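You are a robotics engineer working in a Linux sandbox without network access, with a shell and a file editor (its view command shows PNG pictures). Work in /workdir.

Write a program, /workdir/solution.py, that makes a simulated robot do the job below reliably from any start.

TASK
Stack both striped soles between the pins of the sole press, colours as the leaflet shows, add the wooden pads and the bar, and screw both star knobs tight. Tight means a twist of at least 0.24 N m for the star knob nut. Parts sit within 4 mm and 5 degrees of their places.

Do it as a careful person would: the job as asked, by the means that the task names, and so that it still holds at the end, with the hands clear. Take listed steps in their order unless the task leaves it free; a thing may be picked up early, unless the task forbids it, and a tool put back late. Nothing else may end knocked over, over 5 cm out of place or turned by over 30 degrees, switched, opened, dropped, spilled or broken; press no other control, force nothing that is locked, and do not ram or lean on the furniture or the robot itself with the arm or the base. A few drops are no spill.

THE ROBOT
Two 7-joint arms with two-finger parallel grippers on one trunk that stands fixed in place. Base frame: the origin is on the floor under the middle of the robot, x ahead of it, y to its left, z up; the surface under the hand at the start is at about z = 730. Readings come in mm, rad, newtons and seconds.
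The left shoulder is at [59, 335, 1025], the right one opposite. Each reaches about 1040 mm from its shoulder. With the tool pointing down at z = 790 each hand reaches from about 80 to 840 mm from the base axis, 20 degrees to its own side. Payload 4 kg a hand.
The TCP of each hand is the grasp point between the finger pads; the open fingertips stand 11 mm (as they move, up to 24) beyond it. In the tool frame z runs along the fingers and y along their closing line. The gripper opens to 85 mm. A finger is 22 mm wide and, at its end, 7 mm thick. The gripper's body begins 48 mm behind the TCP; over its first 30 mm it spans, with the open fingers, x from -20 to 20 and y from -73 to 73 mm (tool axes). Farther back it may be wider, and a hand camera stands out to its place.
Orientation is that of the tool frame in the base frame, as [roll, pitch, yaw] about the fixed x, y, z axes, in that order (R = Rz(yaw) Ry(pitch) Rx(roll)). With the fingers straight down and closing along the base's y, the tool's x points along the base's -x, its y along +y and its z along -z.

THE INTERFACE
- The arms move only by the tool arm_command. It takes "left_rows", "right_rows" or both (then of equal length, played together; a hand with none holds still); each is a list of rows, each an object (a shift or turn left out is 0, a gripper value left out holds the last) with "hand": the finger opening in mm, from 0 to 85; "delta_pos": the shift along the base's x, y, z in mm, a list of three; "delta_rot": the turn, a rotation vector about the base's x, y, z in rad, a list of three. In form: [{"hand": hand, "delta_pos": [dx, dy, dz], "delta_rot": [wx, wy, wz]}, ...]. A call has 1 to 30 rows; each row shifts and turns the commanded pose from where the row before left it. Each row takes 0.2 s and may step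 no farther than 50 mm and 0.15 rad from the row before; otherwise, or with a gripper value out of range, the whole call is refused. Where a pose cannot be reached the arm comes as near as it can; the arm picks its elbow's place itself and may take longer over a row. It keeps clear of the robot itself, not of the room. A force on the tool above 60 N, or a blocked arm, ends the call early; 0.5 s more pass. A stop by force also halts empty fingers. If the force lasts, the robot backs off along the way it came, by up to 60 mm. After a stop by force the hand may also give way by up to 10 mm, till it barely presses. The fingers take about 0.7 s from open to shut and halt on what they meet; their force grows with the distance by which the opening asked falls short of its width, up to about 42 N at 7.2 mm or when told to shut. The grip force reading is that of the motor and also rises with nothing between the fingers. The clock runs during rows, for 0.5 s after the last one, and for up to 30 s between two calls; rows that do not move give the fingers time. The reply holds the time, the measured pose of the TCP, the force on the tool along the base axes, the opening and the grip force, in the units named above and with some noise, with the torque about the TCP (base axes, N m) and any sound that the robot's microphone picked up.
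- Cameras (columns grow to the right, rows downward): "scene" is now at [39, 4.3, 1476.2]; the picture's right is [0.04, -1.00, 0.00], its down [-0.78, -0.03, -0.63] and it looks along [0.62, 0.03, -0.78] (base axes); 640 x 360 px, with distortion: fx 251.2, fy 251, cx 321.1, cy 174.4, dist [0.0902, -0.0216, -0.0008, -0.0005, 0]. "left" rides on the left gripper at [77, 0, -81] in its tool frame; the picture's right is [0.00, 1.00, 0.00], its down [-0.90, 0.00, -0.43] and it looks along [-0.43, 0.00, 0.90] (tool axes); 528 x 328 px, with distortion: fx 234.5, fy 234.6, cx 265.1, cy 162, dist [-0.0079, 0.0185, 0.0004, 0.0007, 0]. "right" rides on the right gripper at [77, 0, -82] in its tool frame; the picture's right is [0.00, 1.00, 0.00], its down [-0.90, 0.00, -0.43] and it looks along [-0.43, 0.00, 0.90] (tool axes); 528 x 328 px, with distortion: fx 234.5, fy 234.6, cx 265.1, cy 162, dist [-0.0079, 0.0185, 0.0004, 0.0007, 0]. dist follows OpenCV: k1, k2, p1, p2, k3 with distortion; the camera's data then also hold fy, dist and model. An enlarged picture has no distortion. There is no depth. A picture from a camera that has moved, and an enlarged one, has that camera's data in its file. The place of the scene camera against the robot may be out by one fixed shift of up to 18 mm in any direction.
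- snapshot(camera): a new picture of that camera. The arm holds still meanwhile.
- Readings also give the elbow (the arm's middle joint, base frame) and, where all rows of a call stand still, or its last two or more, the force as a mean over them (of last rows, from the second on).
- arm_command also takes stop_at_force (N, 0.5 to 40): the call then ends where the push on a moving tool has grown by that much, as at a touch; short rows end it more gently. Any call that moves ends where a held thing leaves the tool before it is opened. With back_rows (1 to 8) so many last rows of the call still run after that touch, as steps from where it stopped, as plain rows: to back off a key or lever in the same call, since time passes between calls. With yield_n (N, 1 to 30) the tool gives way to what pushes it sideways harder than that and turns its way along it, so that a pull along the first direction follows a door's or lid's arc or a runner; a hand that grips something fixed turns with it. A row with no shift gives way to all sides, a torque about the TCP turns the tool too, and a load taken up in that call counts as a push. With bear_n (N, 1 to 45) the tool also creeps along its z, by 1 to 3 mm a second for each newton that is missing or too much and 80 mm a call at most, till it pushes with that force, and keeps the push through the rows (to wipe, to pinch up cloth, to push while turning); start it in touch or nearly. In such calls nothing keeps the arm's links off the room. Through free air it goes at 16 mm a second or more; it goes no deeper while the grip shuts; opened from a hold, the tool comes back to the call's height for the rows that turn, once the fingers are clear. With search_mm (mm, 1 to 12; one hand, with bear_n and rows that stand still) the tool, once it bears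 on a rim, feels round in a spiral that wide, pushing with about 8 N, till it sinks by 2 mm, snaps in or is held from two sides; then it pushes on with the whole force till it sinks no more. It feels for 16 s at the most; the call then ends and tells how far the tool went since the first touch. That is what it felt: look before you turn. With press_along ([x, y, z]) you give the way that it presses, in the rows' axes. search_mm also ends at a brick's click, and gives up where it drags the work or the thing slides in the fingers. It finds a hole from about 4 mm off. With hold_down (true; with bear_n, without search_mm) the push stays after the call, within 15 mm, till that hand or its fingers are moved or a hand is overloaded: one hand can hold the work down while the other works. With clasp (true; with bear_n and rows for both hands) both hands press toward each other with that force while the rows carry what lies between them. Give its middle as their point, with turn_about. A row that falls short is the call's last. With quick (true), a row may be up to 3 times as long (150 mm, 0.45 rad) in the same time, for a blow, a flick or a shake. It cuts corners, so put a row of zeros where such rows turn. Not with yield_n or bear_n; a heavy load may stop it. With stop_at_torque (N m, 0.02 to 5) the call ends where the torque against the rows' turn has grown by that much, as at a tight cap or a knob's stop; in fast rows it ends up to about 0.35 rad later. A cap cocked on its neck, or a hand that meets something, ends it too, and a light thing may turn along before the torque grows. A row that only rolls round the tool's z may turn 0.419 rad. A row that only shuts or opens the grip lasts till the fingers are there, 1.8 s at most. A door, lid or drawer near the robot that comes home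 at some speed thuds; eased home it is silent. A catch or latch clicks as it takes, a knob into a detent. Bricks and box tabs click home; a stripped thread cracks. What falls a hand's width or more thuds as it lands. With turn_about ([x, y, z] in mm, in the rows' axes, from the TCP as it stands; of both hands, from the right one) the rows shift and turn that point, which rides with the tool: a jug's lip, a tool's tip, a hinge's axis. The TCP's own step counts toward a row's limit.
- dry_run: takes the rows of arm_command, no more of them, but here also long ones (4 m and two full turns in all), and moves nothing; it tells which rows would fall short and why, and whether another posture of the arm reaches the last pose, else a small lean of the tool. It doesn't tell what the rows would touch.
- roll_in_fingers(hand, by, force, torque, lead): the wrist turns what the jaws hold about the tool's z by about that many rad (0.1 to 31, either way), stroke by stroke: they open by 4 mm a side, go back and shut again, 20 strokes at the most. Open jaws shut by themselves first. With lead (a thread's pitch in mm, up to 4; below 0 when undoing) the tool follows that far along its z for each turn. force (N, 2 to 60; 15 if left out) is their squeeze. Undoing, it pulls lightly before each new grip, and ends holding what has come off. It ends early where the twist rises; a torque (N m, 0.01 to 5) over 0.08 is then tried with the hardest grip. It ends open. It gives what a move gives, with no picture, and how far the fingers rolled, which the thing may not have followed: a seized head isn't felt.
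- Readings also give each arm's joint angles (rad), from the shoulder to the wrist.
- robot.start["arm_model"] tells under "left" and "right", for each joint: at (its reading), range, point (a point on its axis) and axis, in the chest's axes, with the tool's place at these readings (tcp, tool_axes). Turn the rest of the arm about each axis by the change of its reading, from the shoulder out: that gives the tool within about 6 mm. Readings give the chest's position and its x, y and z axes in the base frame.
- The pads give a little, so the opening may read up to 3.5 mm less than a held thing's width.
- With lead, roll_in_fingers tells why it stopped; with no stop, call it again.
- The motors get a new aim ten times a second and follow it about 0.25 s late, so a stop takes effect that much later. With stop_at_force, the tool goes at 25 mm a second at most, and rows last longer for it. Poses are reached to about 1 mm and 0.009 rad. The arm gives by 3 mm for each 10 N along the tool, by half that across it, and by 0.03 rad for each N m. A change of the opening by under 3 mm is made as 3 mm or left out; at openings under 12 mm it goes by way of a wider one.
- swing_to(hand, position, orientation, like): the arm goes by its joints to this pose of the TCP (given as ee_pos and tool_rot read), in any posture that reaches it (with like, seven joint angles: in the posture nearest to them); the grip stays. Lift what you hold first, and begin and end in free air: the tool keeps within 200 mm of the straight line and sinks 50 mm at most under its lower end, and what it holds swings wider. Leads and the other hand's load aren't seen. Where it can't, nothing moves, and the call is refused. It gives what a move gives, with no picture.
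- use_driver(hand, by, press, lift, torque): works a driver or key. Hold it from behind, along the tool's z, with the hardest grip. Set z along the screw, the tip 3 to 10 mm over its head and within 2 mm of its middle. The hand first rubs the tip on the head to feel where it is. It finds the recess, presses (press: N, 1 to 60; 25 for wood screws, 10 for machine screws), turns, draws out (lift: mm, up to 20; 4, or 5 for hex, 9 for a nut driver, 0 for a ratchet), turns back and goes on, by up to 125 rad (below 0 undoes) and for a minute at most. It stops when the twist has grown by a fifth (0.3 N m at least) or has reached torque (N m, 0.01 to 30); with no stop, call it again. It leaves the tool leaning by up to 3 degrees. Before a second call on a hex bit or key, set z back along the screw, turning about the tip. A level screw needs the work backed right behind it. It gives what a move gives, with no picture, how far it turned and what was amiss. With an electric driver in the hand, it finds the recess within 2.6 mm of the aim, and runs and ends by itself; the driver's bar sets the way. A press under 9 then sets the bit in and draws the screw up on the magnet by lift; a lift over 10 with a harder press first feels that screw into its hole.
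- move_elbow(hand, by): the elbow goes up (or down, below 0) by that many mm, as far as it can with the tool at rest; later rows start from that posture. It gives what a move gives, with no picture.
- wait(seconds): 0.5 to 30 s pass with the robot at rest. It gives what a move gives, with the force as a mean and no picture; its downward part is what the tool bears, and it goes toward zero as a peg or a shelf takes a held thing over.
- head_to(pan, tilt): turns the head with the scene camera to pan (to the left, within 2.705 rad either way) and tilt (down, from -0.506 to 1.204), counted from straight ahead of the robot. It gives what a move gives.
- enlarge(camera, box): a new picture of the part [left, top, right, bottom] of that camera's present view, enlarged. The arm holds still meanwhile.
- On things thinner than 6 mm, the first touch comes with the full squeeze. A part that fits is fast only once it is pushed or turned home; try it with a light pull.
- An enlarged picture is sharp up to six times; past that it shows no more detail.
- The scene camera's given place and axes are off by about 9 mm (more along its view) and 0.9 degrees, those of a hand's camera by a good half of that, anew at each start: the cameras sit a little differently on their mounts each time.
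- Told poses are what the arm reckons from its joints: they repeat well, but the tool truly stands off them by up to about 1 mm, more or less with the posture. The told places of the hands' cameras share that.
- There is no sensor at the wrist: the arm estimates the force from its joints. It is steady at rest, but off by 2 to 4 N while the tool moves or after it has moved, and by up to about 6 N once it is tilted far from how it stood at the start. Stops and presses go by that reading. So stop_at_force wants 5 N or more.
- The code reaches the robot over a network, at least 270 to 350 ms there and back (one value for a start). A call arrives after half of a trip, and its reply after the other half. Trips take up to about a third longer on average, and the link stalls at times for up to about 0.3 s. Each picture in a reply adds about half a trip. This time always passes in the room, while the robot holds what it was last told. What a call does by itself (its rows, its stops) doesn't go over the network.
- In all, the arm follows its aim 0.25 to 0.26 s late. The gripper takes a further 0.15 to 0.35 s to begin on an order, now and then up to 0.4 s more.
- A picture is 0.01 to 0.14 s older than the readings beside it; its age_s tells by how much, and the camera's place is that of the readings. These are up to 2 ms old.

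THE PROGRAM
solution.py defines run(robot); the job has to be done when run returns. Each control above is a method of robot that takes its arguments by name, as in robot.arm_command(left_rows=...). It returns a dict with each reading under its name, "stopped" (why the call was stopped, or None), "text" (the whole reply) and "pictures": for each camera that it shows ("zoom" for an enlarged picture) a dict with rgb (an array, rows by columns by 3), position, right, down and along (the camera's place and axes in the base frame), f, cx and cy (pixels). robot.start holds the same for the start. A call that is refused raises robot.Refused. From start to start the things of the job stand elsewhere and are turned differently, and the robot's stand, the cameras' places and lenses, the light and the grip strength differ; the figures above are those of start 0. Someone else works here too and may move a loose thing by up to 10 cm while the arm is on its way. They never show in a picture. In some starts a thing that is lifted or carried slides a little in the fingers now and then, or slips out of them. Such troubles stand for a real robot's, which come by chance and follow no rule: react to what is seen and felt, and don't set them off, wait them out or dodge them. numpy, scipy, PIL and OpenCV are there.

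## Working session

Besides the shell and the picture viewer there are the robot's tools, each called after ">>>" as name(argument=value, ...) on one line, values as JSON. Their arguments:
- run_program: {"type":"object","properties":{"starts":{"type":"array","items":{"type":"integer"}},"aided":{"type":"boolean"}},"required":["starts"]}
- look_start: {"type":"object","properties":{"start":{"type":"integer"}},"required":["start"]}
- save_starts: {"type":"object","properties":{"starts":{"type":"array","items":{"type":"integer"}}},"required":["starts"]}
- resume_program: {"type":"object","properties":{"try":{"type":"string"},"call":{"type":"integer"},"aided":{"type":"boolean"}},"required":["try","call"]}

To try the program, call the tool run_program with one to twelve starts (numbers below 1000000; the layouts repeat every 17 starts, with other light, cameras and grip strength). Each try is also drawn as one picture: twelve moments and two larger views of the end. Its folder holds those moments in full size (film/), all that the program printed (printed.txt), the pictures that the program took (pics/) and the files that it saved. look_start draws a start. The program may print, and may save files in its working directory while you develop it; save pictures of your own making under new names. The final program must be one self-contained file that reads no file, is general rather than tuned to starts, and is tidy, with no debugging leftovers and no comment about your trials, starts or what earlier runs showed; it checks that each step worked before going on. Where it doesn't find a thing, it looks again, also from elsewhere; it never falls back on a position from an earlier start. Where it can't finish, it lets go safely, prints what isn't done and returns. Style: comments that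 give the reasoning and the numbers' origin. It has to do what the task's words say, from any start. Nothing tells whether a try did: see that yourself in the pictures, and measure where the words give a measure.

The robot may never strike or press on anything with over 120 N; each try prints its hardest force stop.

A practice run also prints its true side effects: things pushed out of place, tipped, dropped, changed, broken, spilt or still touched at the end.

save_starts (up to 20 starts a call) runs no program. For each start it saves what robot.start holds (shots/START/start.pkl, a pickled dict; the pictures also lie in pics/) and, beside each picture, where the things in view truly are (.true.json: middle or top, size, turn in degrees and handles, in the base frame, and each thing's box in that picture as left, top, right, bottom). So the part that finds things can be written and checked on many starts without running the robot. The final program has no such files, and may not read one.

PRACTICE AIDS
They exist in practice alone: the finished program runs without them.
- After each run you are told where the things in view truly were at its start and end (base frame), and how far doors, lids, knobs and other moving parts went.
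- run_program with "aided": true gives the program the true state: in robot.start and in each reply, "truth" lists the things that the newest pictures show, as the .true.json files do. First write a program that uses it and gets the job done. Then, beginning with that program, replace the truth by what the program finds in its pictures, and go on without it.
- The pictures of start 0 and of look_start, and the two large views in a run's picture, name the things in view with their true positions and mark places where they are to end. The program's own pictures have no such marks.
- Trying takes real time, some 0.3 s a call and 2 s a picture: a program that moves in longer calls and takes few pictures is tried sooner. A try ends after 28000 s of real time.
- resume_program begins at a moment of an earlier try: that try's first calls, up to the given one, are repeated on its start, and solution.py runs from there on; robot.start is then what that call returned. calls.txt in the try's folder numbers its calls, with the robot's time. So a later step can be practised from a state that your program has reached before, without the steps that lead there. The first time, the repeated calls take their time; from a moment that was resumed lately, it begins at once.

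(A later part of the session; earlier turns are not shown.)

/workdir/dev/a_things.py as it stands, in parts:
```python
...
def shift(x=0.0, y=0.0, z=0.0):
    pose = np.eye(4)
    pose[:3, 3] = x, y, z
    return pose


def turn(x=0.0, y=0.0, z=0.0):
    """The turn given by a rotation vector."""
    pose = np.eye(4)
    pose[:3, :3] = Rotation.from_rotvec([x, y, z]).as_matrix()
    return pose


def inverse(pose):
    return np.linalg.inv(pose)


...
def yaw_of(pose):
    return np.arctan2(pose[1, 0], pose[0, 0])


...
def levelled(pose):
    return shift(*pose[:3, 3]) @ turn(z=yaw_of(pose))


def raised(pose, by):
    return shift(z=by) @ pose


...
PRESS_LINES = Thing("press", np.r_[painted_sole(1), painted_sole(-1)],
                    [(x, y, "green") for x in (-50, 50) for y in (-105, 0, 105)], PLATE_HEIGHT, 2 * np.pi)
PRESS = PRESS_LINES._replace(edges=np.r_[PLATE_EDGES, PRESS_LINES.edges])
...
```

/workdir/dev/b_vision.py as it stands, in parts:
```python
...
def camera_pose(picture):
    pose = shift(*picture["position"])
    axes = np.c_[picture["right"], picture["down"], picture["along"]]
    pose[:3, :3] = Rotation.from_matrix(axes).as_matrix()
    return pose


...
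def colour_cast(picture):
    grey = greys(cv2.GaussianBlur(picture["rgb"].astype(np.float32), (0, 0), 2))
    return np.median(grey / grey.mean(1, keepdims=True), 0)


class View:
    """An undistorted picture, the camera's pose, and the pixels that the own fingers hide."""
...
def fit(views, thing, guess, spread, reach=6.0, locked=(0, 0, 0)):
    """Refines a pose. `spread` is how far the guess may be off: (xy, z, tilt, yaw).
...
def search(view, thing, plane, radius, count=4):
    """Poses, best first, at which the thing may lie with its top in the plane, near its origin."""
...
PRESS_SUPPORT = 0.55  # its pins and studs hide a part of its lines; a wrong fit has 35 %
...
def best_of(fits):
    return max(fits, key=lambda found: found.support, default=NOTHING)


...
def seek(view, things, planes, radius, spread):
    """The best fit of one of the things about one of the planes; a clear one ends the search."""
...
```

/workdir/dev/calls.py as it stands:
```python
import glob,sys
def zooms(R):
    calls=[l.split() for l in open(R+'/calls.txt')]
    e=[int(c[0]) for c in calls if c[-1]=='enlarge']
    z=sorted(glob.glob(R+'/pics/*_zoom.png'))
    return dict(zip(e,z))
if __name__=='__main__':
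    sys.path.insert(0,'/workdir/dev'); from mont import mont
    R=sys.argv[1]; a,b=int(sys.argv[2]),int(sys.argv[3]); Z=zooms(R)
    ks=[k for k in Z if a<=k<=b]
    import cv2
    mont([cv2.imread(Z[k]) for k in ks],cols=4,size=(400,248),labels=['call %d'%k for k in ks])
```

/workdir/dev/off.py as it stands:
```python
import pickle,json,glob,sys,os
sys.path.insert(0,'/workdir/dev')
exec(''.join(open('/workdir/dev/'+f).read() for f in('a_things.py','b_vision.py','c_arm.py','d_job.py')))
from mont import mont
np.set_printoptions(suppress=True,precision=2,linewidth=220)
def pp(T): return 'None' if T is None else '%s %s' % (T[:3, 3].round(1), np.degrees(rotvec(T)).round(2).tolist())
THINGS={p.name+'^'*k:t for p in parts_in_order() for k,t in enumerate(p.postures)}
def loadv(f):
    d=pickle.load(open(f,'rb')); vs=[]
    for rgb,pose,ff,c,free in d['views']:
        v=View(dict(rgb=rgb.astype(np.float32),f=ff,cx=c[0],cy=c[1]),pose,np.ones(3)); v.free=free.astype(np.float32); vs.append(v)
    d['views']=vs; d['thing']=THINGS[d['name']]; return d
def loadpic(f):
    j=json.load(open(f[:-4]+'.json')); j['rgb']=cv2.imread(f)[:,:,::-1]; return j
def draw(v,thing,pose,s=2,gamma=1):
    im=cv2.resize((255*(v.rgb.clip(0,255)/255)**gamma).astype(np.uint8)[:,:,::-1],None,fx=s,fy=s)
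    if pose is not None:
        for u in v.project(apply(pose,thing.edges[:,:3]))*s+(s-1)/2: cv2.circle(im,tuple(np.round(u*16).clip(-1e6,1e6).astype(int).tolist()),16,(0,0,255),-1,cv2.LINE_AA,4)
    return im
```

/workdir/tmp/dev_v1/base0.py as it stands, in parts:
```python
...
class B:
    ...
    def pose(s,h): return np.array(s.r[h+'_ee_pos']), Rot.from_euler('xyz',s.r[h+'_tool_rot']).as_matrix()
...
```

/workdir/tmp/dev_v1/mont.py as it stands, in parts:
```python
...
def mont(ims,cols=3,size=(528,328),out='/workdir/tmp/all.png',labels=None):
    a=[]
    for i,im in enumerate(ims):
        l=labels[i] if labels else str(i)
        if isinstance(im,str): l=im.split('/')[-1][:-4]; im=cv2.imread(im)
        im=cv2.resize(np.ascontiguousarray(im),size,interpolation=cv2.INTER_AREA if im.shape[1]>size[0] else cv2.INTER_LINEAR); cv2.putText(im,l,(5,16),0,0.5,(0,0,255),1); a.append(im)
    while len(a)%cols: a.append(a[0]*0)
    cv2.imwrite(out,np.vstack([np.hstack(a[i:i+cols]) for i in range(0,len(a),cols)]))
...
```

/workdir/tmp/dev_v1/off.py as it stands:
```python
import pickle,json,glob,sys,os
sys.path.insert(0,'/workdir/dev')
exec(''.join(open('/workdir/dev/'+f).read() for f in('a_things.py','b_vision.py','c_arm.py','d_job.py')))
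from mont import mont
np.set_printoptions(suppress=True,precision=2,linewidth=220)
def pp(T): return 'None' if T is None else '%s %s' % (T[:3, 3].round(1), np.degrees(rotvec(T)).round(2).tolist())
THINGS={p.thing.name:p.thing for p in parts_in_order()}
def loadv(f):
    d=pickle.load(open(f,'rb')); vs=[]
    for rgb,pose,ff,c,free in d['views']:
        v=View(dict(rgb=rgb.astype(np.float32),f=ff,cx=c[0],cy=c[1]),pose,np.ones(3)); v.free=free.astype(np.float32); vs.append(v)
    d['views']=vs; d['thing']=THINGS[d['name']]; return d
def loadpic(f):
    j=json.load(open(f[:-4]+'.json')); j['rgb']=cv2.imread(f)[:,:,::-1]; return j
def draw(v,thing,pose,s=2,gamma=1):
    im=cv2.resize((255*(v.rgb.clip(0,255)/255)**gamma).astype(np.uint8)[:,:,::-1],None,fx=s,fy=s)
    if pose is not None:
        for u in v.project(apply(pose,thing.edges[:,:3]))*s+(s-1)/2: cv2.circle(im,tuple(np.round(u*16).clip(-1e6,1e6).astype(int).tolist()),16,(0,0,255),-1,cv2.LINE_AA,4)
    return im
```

View /workdir/tmp/all.png

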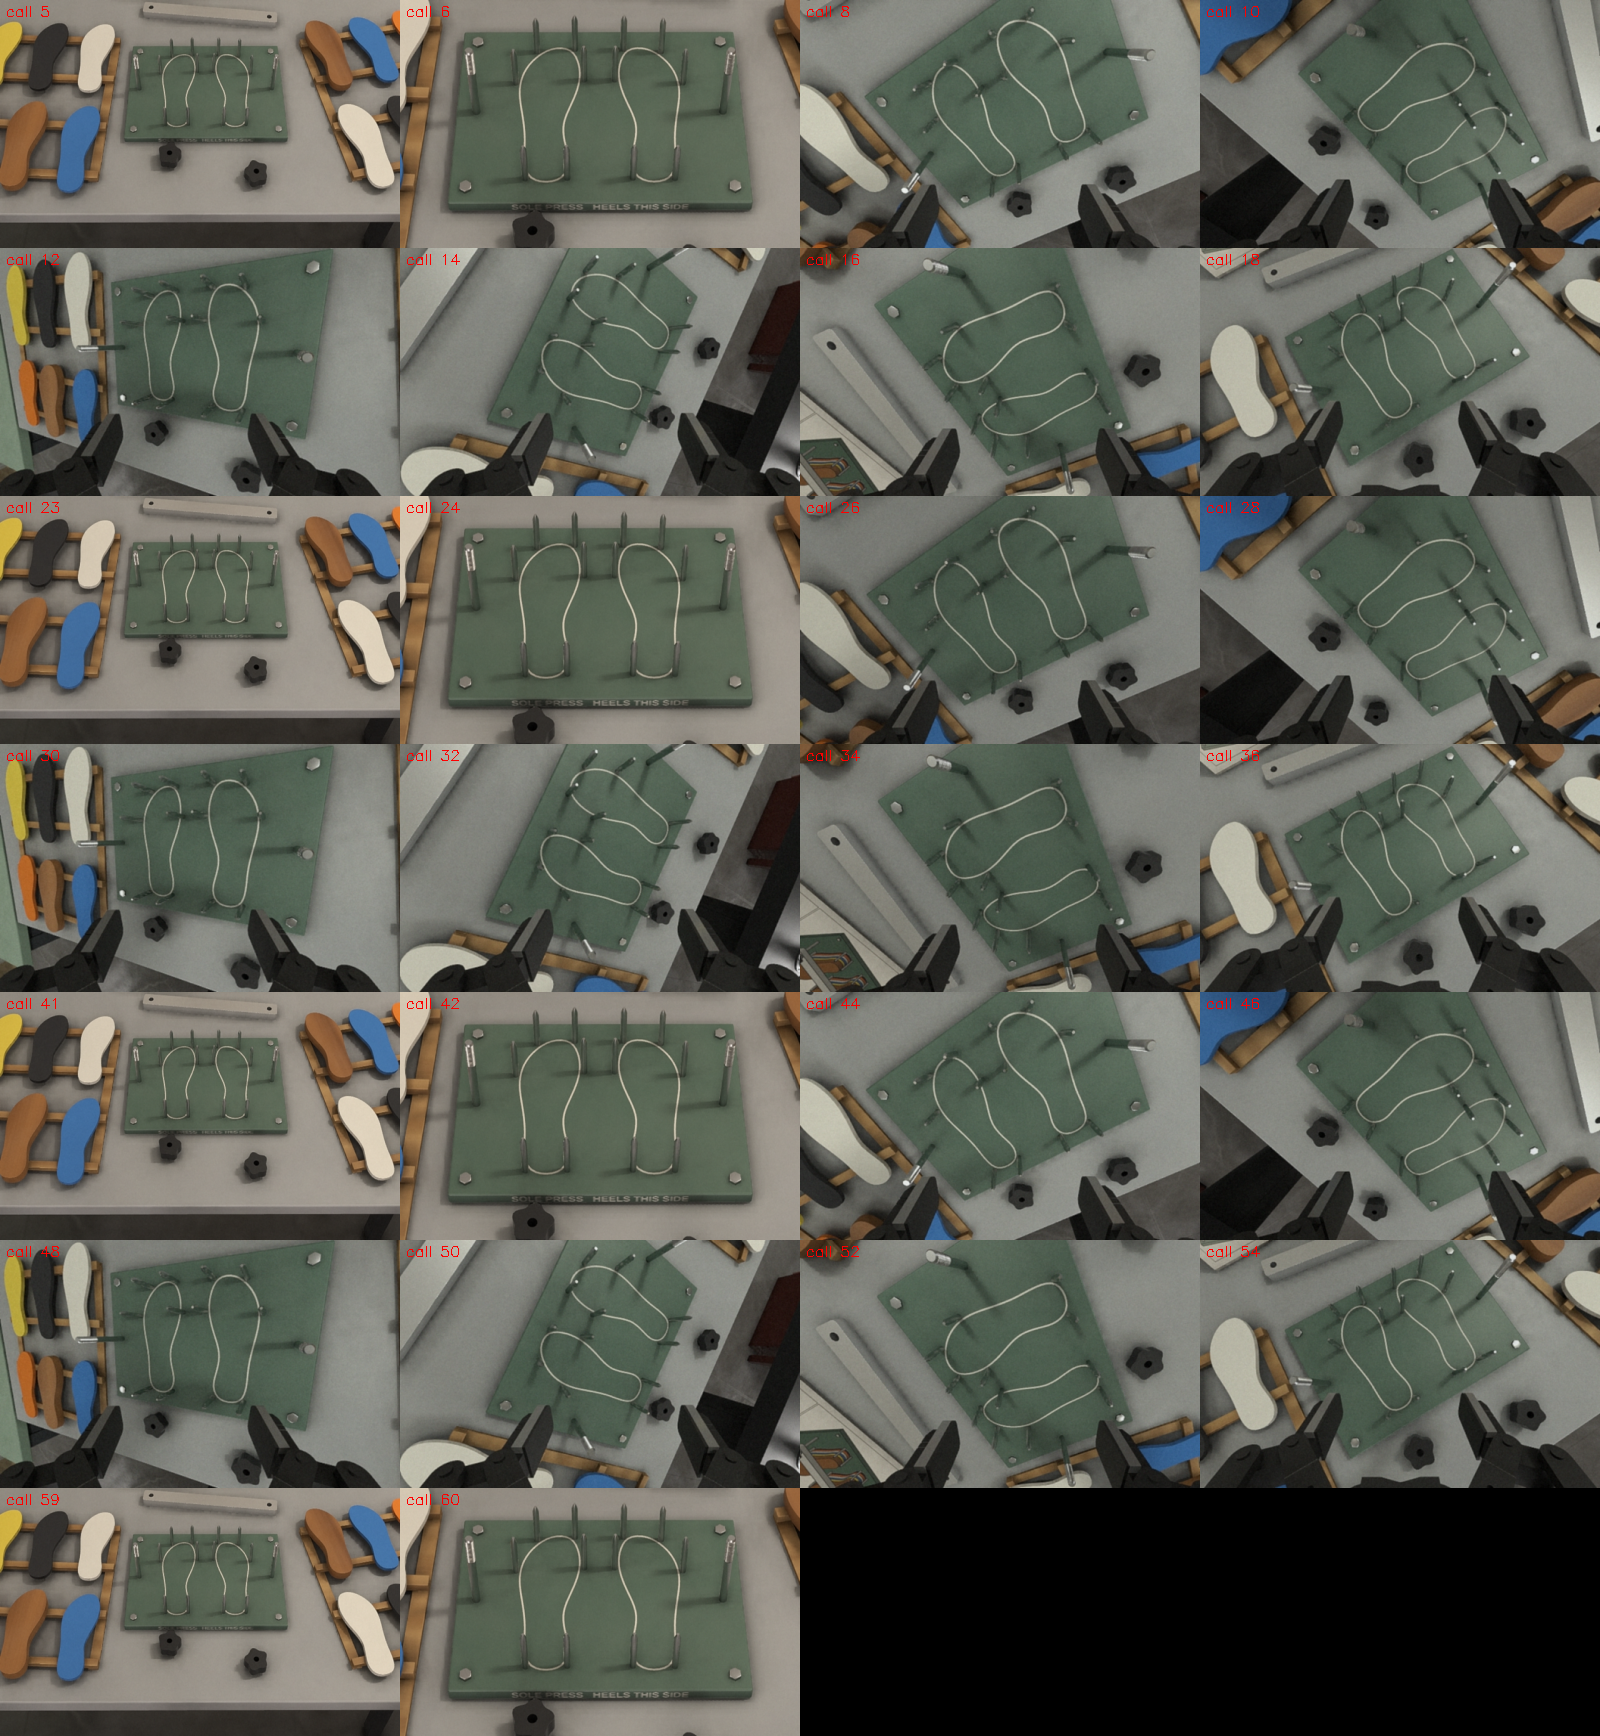

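```bash
cd /workdir; R=runs/042_start135; ls $R/pics | head -12; cat > dev/t_cal.py <<'E'
import sys; sys.path.insert(0,'/workdir/dev')
from off import *
from calls import zooms
R=sys.argv[1]; Z=zooms(R)
calls=[l.split() for l in open(R+'/calls.txt')]
def cast(n):
    f=R+'/pics/000_%s.png'%n
    return colour_cast(loadpic(f)) if os.path.exists(f) else None
print(cast('scene'),cast('left'),cast('right'))
z=742
ims=[];labs=[]
for base in map(int,sys.argv[2:]):
    p=loadpic(Z[base]); cam=camera_pose(p)
    f=seek(View(p,cam,colour_cast(p)),[PRESS],[shift(610,0,z)],250,(8,8,0.015,0.1)); print('scene',pp(f.pose),f.support)
    p=loadpic(Z[base+1]); f=fit([View(p,cam,colour_cast(p))],PRESS_LINES,f.pose,(8,15,0.015,0.05)); print('scene',pp(f.pose),f.support)
    press=shift(*f.pose[:2,3],z)@turn(z=yaw_of(f.pose))
    for k in range(base+3,base+14,2):
        p=loadpic(Z[k]); cam=camera_pose(p)
        tool=cam@inverse(MOUNT) if 0 else None
        v=View(p,cam,cast('left') if cast('left') is not None else colour_cast(p))
        c=search(v,PRESS,press,40)
        fs=[fit([v],PRESS,q,(8,8,0.03,0.05)) for q in c]
        f=best_of(fs); print(k,[round(x.support,2) for x in fs],pp(f.pose),[pp(q) for q in c[:1]],'grain %.2f'%v.grain)
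        ims.append(draw(v,PRESS,f.pose,1)); labs.append('%d %.2f'%(k,f.support))
        if f.support>=PRESS_SUPPORT: press=levelled(f.pose)
mont(ims,labels=labs)
E
python dev/t_cal.py $R 5 59
```

```text
000_left.json
000_left.png
000_right.json
000_right.png
000_scene.json
000_scene.png
006_scene.json
006_scene.png
007_zoom.json
007_zoom.png
008_zoom.json
008_zoom.png
[1.07 1.01 0.92] [1.01 1.02 0.96] [1.08 1.01 0.91]
scene [636.4  -9.3 758.4] [0.08, -0.28, -0.04] 0.783289817232376
scene [637.2  -9.2 758.4] [-0.08, 0.29, -0.09] 0.0
8 [np.float64(0.34), np.float64(0.15), np.float64(0.45), np.float64(0.26)] [646.4 -18.  732.5] [-1.95, -0.68, -0.27] ['[647.2 -13.2 742. ] [0.0, 0.0, -0.52]'] grain 1.11
10 [np.float64(0.42), np.float64(0.16), np.float64(0.32), np.float64(0.13)] [648.4 -25.1 730.7] [0.35, -0.63, -0.19] ['[653.2 -23.2 742. ] [0.0, 0.0, -0.52]'] grain 1.16
12 [np.float64(0.48), np.float64(0.4), np.float64(0.32), np.float64(0.23)] [647.  -12.5 732.7] [4.08, 3.45, 1.56] ['[643.2 -15.2 742. ] [0.0, 0.0, -0.52]'] grain 1.19
14 [np.float64(0.57), np.float64(0.18), np.float64(0.37), np.float64(0.3)] [641.7 -20.  728.9] [1.39, -0.14, 0.12] ['[645.2 -13.2 742. ] [0.0, 0.0, -3.75]'] grain 1.18
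16 [np.float64(0.94), np.float64(0.37), np.float64(0.27), np.float64(0.22)] [653.9 -13.8 724.3] [-0.39, -0.01, 0.04] ['[651.7 -16.  728.9] [0.0, 0.0, -0.31]'] grain 1.15
18 [np.float64(0.89), np.float64(0.23), np.float64(0.3), np.float64(0.34)] [653.8 -21.7 723.1] [-0.09, -0.04, 0.02] ['[653.9 -21.8 724.3] [0.0, 0.0, -0.39]'] grain 1.21
scene [636.8  -9.2 757.8] [-0.03, -0.38, -0.14] 0.762402088772846
scene [637.2  -9.2 758.4] [-0.08, 0.28, -0.08] 0.0
62 [np.float64(0.35), np.float64(0.34), np.float64(0.31), np.float64(0.27)] [649.8 -15.1 739.4] [1.84, -3.76, -1.14] ['[653.2 -13.2 742. ] [0.0, 0.0, -0.51]'] grain 1.06
64 [np.float64(0.43), np.float64(0.16), np.float64(0.34), np.float64(0.15)] [648.3 -25.4 729.9] [0.11, -0.43, -0.02] ['[653.2 -23.2 742. ] [0.0, 0.0, -0.51]'] grain 1.16
66 [np.float64(0.44), np.float64(0.39), np.float64(0.33), np.float64(0.26)] [646.9 -12.8 733.5] [2.52, 2.68, 1.0] ['[643.2 -17.2 742. ] [0.0, 0.0, -0.51]'] grain 1.22
68 [np.float64(0.22), np.float64(0.24), np.float64(0.41), np.float64(0.18)] [653.  -22.5 735.9] [0.37, -0.69, -0.22] ['[647.2 -11.2 742. ] [0.0, 0.0, -5.36]'] grain 1.16
70 [np.float64(0.43), np.float64(0.13), np.float64(0.33), np.float64(0.17)] [656.7 -14.9 733.3] [3.61, 1.66, -0.48] ['[651.2 -15.2 742. ] [0.0, 0.0, -2.13]'] grain 1.16
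72 [np.float64(0.35), np.float64(0.41), np.float64(0.33), np.float64(0.38)] [654.8 -22.3 733.2] [0.47, -1.7, -0.45] ['[643.2  -9.2 742. ] [0.0, 0.0, 179.92]'] grain 1.23
```

```bash
cd /workdir; grep -h "^CAL" runs/03[12]*/printed.txt runs/040*/printed.txt | awk '{print $2,$5,$6,$7,$8,$9,$10,$11}' | head -60; cat runs/042_start135/pics/000_left.json; ls runs/042_start135/pics/*.json | sed -n 8p | xargs cat
```

```text
left [ 2.4 4.2 -1.4 -2.3 3.6 -4.7]
right [-0.9 1.7 -1.3 7.2 -6.8 -2.4] press
left [ 0.5 -3.5 3.6 0.6 1.3 1.4]
right [ 7.7 5.4 -5.8 -11.1 -1.2 -0.1]
left [ 4.3 2.1 6.4 -7.9 5.7 0.4]
right [-1.1 6.6 8.7 -0.9 10.6 7.1] press
left [ 3.8 -3.1 -1.4 -7.3 2.2 1.9]
right [ 1.9 -2.6 0.8 6.1 -1.6 0.8]
left [-0.8 3.1 0.6 1.5 -0.1 -1.4] press
right [ 2.4 5.4 6.7 -10.9 -4.6 -2.2]
left [ -1.6 -1. 4.7 -11.4 -10.4 4.6]
right [ 6.4 -6.1 0.2 -6.6 -6.2 1.9]
left [ 0.1 -3.7 9.4 -0.8 3.5 -3.5]
right [-2.7 -3.2 -0.4 -0.6 4.5 5.1] press
left [-9.7 -6.5 0.6 -4.2 3.7 -2.7] press
right [ 4.4 -0.1 10.9 0.7 -1.7 6.
left [-0.4 2.8 -5.1 -4. 1.6 -5.5] press
right [ -4.8 -2.2 -9.2 -6.5 -12.4 -5.5]
left [ -1.1 7.6 -1.7 -5.8 -0.5 -13.9]
right [ -0.9 0.2 -10.1 5.2 -9.5 -4.6]
left [ -1.1 1.9 -2.8 -11.3 3.5 -2.7]
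right [-5.8 4.6 -4.5 0.9 -5.3 5.8] press
left [-2.6 0.5 3.8 -0. -1. -6.1] press
right [ 2.9 -5.8 0.8 -9.4 1.8 -1.1]
left [ 5.9 -0.9 -3.7 -3.8 -1.5 -0.9]
right [-0.1 -2.1 -8.1 1. 4.8 1.6] press
left [ 0.9 4.1 3.4 -14. -0.9 -2.3]
right [ 0.8 3.8 0.3 -6.2 -0.2 5.1]
left [ 0.8 1.2 9.5 6.9 -7.3 -7.5]
right [-0.6 0.4 -4.4 -5.4 3.7 3.6] press
left [-1.4 -1.3 -2.6 6.2 2.2 -1.9] press
right [-4.6 -3.3 2.5 0.3 1.2 -5.3] press
left [ 0.5 3. -3.3 0.4 -3.8 -7.1]
right [ 4.1 4.4 -4.1 0.4 6. 1.2]
left [ 4.8 0.6 -8.6 1.3 2.4 3.1]
right [ 3. -3.3 -3. -7.3 -7.3 -0.1]
left [ 3.2 -2.4 10.3 1.3 7.2 -5.
right [ 0.1 1.4 0.1 0.2 -3.4 0.4]
left [ 5.2 0.4 -10.8 -2.6 2.2 -13.4]
right [ 1.8 -0.4 1.6 -2.2 -10.4 -3.4]
left [ 1.4 -3.7 -10.5 4. 6.2 -0.8]
right [ 5.6 -1.8 3.1 -3.1 4.3 -0.7]
left [ 3.9 1.6 9.7 -6.3 -1.3 -4.8]
right [-2.8 0.5 1.1 0.2 -4.8 -4.7] press
left [ 2.7 1.8 -0.6 -0.6 3.2 -0.3]
right [-3.7 0.3 7.4 7.2 -4.6 6.7] press
left [ 6.6 -4.1 6.8 -1.8 1.9 5.6]
right [ 0.9 2.5 -0.9 -0.4 -11.8 -0.1]
left [-0. -3.7 9.4 -0.7 4. -2.6] press
right [-2.8 -3.1 -0.3 -0.3 4.6 7.1] press
left [-2.8 0.6 3.5 0.1 -0.6 -6.7] press
right [ 2.7 -5.6 0.8 -8.6 2.6 -1.5]
{"position": [450.9, 140.8, 1090.1], "right": [-0.0006, 1.0, 0.0001], "down": [0.903, 0.0005, 0.4297], "along": [0.4297, 0.0005, -0.903], "f": 234.5, "cx": 265.1, "cy": 162.0, "fy": 234.6, "dist": [-0.0079, 0.0185, 0.0004, 0.0007, 0], "model": "radial", "age_s": 0.027}{"position": [679.7, 53.2, 966.8], "right": [0.82, -0.5723, 0.0015], "down": [-0.5181, -0.7413, 0.4266], "along": [-0.2431, -0.3506, -0.9044], "f": 274.9, "cx": 292.2, "cy": 189.9, "age_s": 0.048}
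```

```bash
cd /workdir
cat > dev/t_cal.py <<'E'
import sys,time; sys.path.insert(0,'/workdir/dev')
from off import *
from calls import zooms
def cast(R,n): return colour_cast(loadpic(R+'/pics/000_%s.png'%n))
z=742
def scene(R,Z,extra,offs,zs):
    p=loadpic(Z[5]); cam=camera_pose(p)@shift(z=extra)
    f=seek(View(p,cam,cast(R,'scene')),[PRESS],[shift(610,0,z+o) for o in offs],250,(8,zs,0.015,0.1)); s=f.support
    if not s: return f,s
    p=loadpic(Z[6]); f=fit([View(p,cam,cast(R,'scene'))],PRESS_LINES,f.pose,(8,15,0.015,0.05))
    return f,s
for R in sys.argv[1:]:
    Z=zooms(R); 
    if 5 not in Z or 6 not in Z: print(R,'odd',list(Z)[:4]); continue
    out=[]
    for extra in (-35,0,35):
        for offs,zs in (((0,),8),((0,-20,20),15)):
            f,s=scene(R,Z,extra,offs,zs); out.append('%.2f/%.2f z%s'%(s,f.support,'-' if f.pose is None else round(f.pose[2,3])))
    print(R[-8:],' | '.join(out),flush=True)
E
time python dev/t_cal.py runs/042_start13[4-9] runs/042_start14[0-2]
```

```text
runs/042_start134 odd [6, 7, 9, 11]
start135 0.39/0.86 z785 | 0.80/0.86 z786 | 0.78/0.86 z759 | 0.79/0.86 z759 | 0.77/0.86 z731 | 0.77/0.86 z731
start136 0.57/0.92 z775 | 0.83/0.92 z775 | 0.84/0.92 z748 | 0.83/0.92 z748 | 0.84/0.92 z720 | 0.84/0.92 z720
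runs/042_start137 odd [6, 7, 9, 11]
start138 0.45/0.88 z780 | 0.77/0.88 z780 | 0.79/0.88 z753 | 0.79/0.88 z753 | 0.77/0.88 z725 | 0.77/0.88 z725
runs/042_start139 odd [6, 7, 9, 11]
start140 0.52/0.86 z771 | 0.69/0.86 z771 | 0.69/0.86 z743 | 0.70/0.86 z743 | 0.71/0.86 z716 | 0.70/0.86 z716
start141 0.47/0.91 z772 | 0.74/0.91 z772 | 0.72/0.91 z744 | 0.73/0.91 z744 | 0.73/0.91 z717 | 0.73/0.91 z717
start142 0.40/0.94 z780 | 0.52/0.93 z780 | 0.71/0.94 z753 | 0.73/0.94 z753 | 0.73/0.94 z726 | 0.73/0.94 z726
real	2m41.864s
user	2m39.019s
sys	0m0.948s
```

```bash
cd /workdir; cat > dev/t_cal.py <<'E'
import sys,time; sys.path.insert(0,'/workdir/dev')
from off import *
from calls import zooms
def cast(R,n): return colour_cast(loadpic(R+'/pics/000_%s.png'%n))
z=742
for R in sys.argv[1:]:
    Z=zooms(R); ks=list(Z)
    p=loadpic(Z[ks[0]]); cam=camera_pose(p)
    f=seek(View(p,cam,cast(R,'scene')),[PRESS],[shift(610,0,z)],250,(8,8,0.015,0.1))
    p=loadpic(Z[ks[1]]); f=fit([View(p,cam,cast(R,'scene'))],PRESS_LINES,f.pose,(8,15,0.015,0.05))
    press0=shift(*f.pose[:2,3],z)@turn(z=yaw_of(f.pose))
    for extra in ((0,) if '135' in R else (-20,0,20)):
        for offs,zs in (((0,),8),((0,-15,15),12)):
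            press=press0; out=[]; t=time.time()
            for k in ks[2:8]:
                p=loadpic(Z[k]); v=View(p,camera_pose(p)@shift(z=extra),cast(R,'left'))
                f=seek(v,[PRESS],[raised(press,o) for o in offs],40,(8,zs,0.03,0.05))
                out.append('%.2f z%s'%(f.support,'-' if f.pose is None else round(f.pose[2,3])))
                if f.support>=PRESS_SUPPORT: press=levelled(f.pose)
            print(R[-8:],extra,len(offs),' | '.join(out),'%.1fs'%(time.time()-t),flush=True)
E
(python dev/t_cal.py runs/042_start13[4-8] > tmp/c1.txt &  python dev/t_cal.py runs/042_start139 runs/042_start14[0-2] > tmp/c2.txt; wait); cat tmp/c1.txt tmp/c2.txt
```

```text
start134 -20 1 0.33 z742 | 0.33 z736 | 0.34 z743 | 0.42 z751 | 0.35 z735 | 0.34 z743 6.0s
start134 -20 3 0.84 z761 | 0.94 z760 | 0.88 z761 | 0.91 z759 | 0.94 z760 | 0.89 z762 7.6s
start134 0 1 0.84 z742 | 0.94 z742 | 0.88 z743 | 0.91 z741 | 0.94 z742 | 0.89 z742 6.1s
start134 0 3 0.84 z742 | 0.94 z742 | 0.89 z743 | 0.91 z741 | 0.94 z742 | 0.89 z742 6.2s
start134 20 1 0.59 z728 | 0.94 z724 | 0.88 z725 | 0.91 z723 | 0.95 z724 | 0.89 z723 5.8s
start134 20 3 0.84 z724 | 0.94 z724 | 0.88 z725 | 0.91 z723 | 0.95 z724 | 0.89 z723 7.4s
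start135 0 1 0.39 z732 | 0.41 z731 | 0.49 z733 | 0.57 z729 | 0.95 z724 | 0.89 z723 5.5s
start135 0 3 0.88 z725 | 0.95 z723 | 0.88 z725 | 0.91 z724 | 0.94 z724 | 0.88 z723 6.6s
start136 -20 1 0.90 z756 | 0.92 z755 | 0.85 z756 | 0.92 z753 | 0.93 z756 | 0.85 z756 5.9s
start136 -20 3 0.90 z756 | 0.92 z755 | 0.85 z756 | 0.91 z753 | 0.93 z756 | 0.84 z756 5.8s
start136 0 1 0.90 z738 | 0.92 z737 | 0.85 z738 | 0.92 z736 | 0.93 z738 | 0.84 z736 5.6s
start136 0 3 0.90 z738 | 0.92 z737 | 0.84 z738 | 0.91 z736 | 0.93 z738 | 0.84 z736 5.7s
start136 20 1 0.37 z727 | 0.32 z732 | 0.30 z733 | 0.32 z743 | 0.40 z732 | 0.34 z737 5.6s
start136 20 3 0.90 z720 | 0.92 z719 | 0.85 z720 | 0.92 z718 | 0.93 z720 | 0.84 z716 5.6s
start137 -20 1 0.32 z743 | 0.37 z741 | 0.30 z740 | 0.33 z740 | 0.34 z737 | 0.31 z742 5.2s
start137 -20 3 0.84 z769 | 0.97 z768 | 0.84 z769 | 0.92 z768 | 0.96 z769 | 0.86 z771 7.1s
start137 0 1 0.84 z751 | 0.97 z750 | 0.84 z751 | 0.93 z750 | 0.96 z751 | 0.86 z752 5.6s
start137 0 3 0.84 z751 | 0.97 z750 | 0.84 z751 | 0.92 z750 | 0.96 z751 | 0.86 z752 5.4s
start137 20 1 0.84 z732 | 0.97 z732 | 0.84 z732 | 0.92 z731 | 0.96 z732 | 0.86 z732 5.8s
start137 20 3 0.84 z732 | 0.97 z732 | 0.84 z732 | 0.92 z731 | 0.96 z732 | 0.86 z732 5.2s
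start138 -20 1 0.69 z759 | 0.95 z760 | 0.85 z759 | 0.90 z759 | 0.93 z760 | 0.92 z761 5.3s
start138 -20 3 0.88 z760 | 0.95 z760 | 0.85 z759 | 0.90 z759 | 0.93 z760 | 0.92 z761 6.9s
start138 0 1 0.88 z742 | 0.95 z742 | 0.86 z742 | 0.90 z741 | 0.93 z742 | 0.92 z741 5.3s
start138 0 3 0.88 z742 | 0.95 z742 | 0.85 z742 | 0.90 z741 | 0.93 z742 | 0.92 z741 5.4s
start138 20 1 0.50 z731 | 0.34 z742 | 0.42 z739 | 0.35 z740 | 0.35 z743 | 0.36 z745 5.1s
start138 20 3 0.88 z724 | 0.95 z723 | 0.85 z724 | 0.90 z723 | 0.93 z724 | 0.92 z721 5.8s
start139 -20 1 0.38 z743 | 0.35 z743 | 0.32 z740 | 0.33 z742 | 0.34 z741 | 0.30 z744 6.1s
start139 -20 3 0.90 z769 | 0.95 z769 | 0.92 z768 | 0.85 z770 | 0.97 z769 | 0.88 z773 8.0s
start139 0 1 0.90 z751 | 0.95 z751 | 0.92 z750 | 0.86 z753 | 0.97 z751 | 0.89 z753 6.1s
start139 0 3 0.90 z751 | 0.95 z751 | 0.92 z750 | 0.85 z753 | 0.97 z751 | 0.89 z753 6.2s
start139 20 1 0.89 z733 | 0.95 z733 | 0.93 z732 | 0.85 z735 | 0.97 z733 | 0.89 z733 5.8s
start139 20 3 0.90 z733 | 0.95 z733 | 0.93 z732 | 0.86 z735 | 0.97 z733 | 0.89 z733 6.1s
start140 -20 1 0.37 z755 | 0.41 z747 | 0.32 z740 | 0.87 z759 | 0.93 z761 | 0.87 z762 5.7s
start140 -20 3 0.80 z760 | 0.94 z761 | 0.91 z761 | 0.88 z759 | 0.93 z761 | 0.87 z762 5.7s
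start140 0 1 0.90 z742 | 0.94 z743 | 0.91 z743 | 0.87 z741 | 0.93 z743 | 0.86 z743 5.7s
start140 0 3 0.90 z742 | 0.94 z743 | 0.91 z743 | 0.87 z741 | 0.93 z743 | 0.87 z743 5.7s
start140 20 1 0.90 z724 | 0.94 z724 | 0.91 z725 | 0.87 z723 | 0.93 z725 | 0.87 z723 5.5s
start140 20 3 0.90 z724 | 0.94 z724 | 0.91 z725 | 0.87 z723 | 0.93 z725 | 0.87 z723 5.4s
start141 -20 1 0.34 z741 | 0.36 z741 | 0.34 z739 | 0.32 z740 | 0.35 z741 | 0.33 z740 5.6s
start141 -20 3 0.92 z766 | 0.94 z765 | 0.85 z762 | 0.90 z763 | 0.96 z766 | 0.86 z762 6.8s
start141 0 1 0.92 z748 | 0.94 z747 | 0.86 z744 | 0.89 z745 | 0.96 z748 | 0.86 z742 5.1s
start141 0 3 0.92 z748 | 0.94 z747 | 0.86 z744 | 0.89 z745 | 0.96 z748 | 0.86 z742 5.7s
start141 20 1 0.92 z730 | 0.94 z729 | 0.86 z726 | 0.89 z728 | 0.96 z730 | 0.86 z722 5.7s
start141 20 3 0.92 z730 | 0.94 z729 | 0.86 z726 | 0.89 z728 | 0.96 z730 | 0.86 z722 5.7s
start142 -20 1 0.87 z746 | 0.91 z746 | 0.83 z748 | 0.88 z744 | 0.84 z747 | 0.86 z745 5.7s
start142 -20 3 0.87 z746 | 0.91 z746 | 0.82 z748 | 0.88 z744 | 0.84 z747 | 0.86 z745 5.5s
start142 0 1 0.87 z728 | 0.91 z728 | 0.82 z730 | 0.88 z726 | 0.84 z729 | 0.86 z726 5.4s
start142 0 3 0.87 z728 | 0.91 z728 | 0.83 z730 | 0.88 z726 | 0.84 z729 | 0.86 z726 5.6s
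start142 20 1 0.31 z737 | 0.18 z739 | 0.32 z739 | 0.00 z- | 0.30 z741 | 0.27 z738 5.6s
start142 20 3 0.89 z710 | 0.91 z710 | 0.82 z712 | 0.88 z708 | 0.84 z711 | 0.86 z706 6.9s
```

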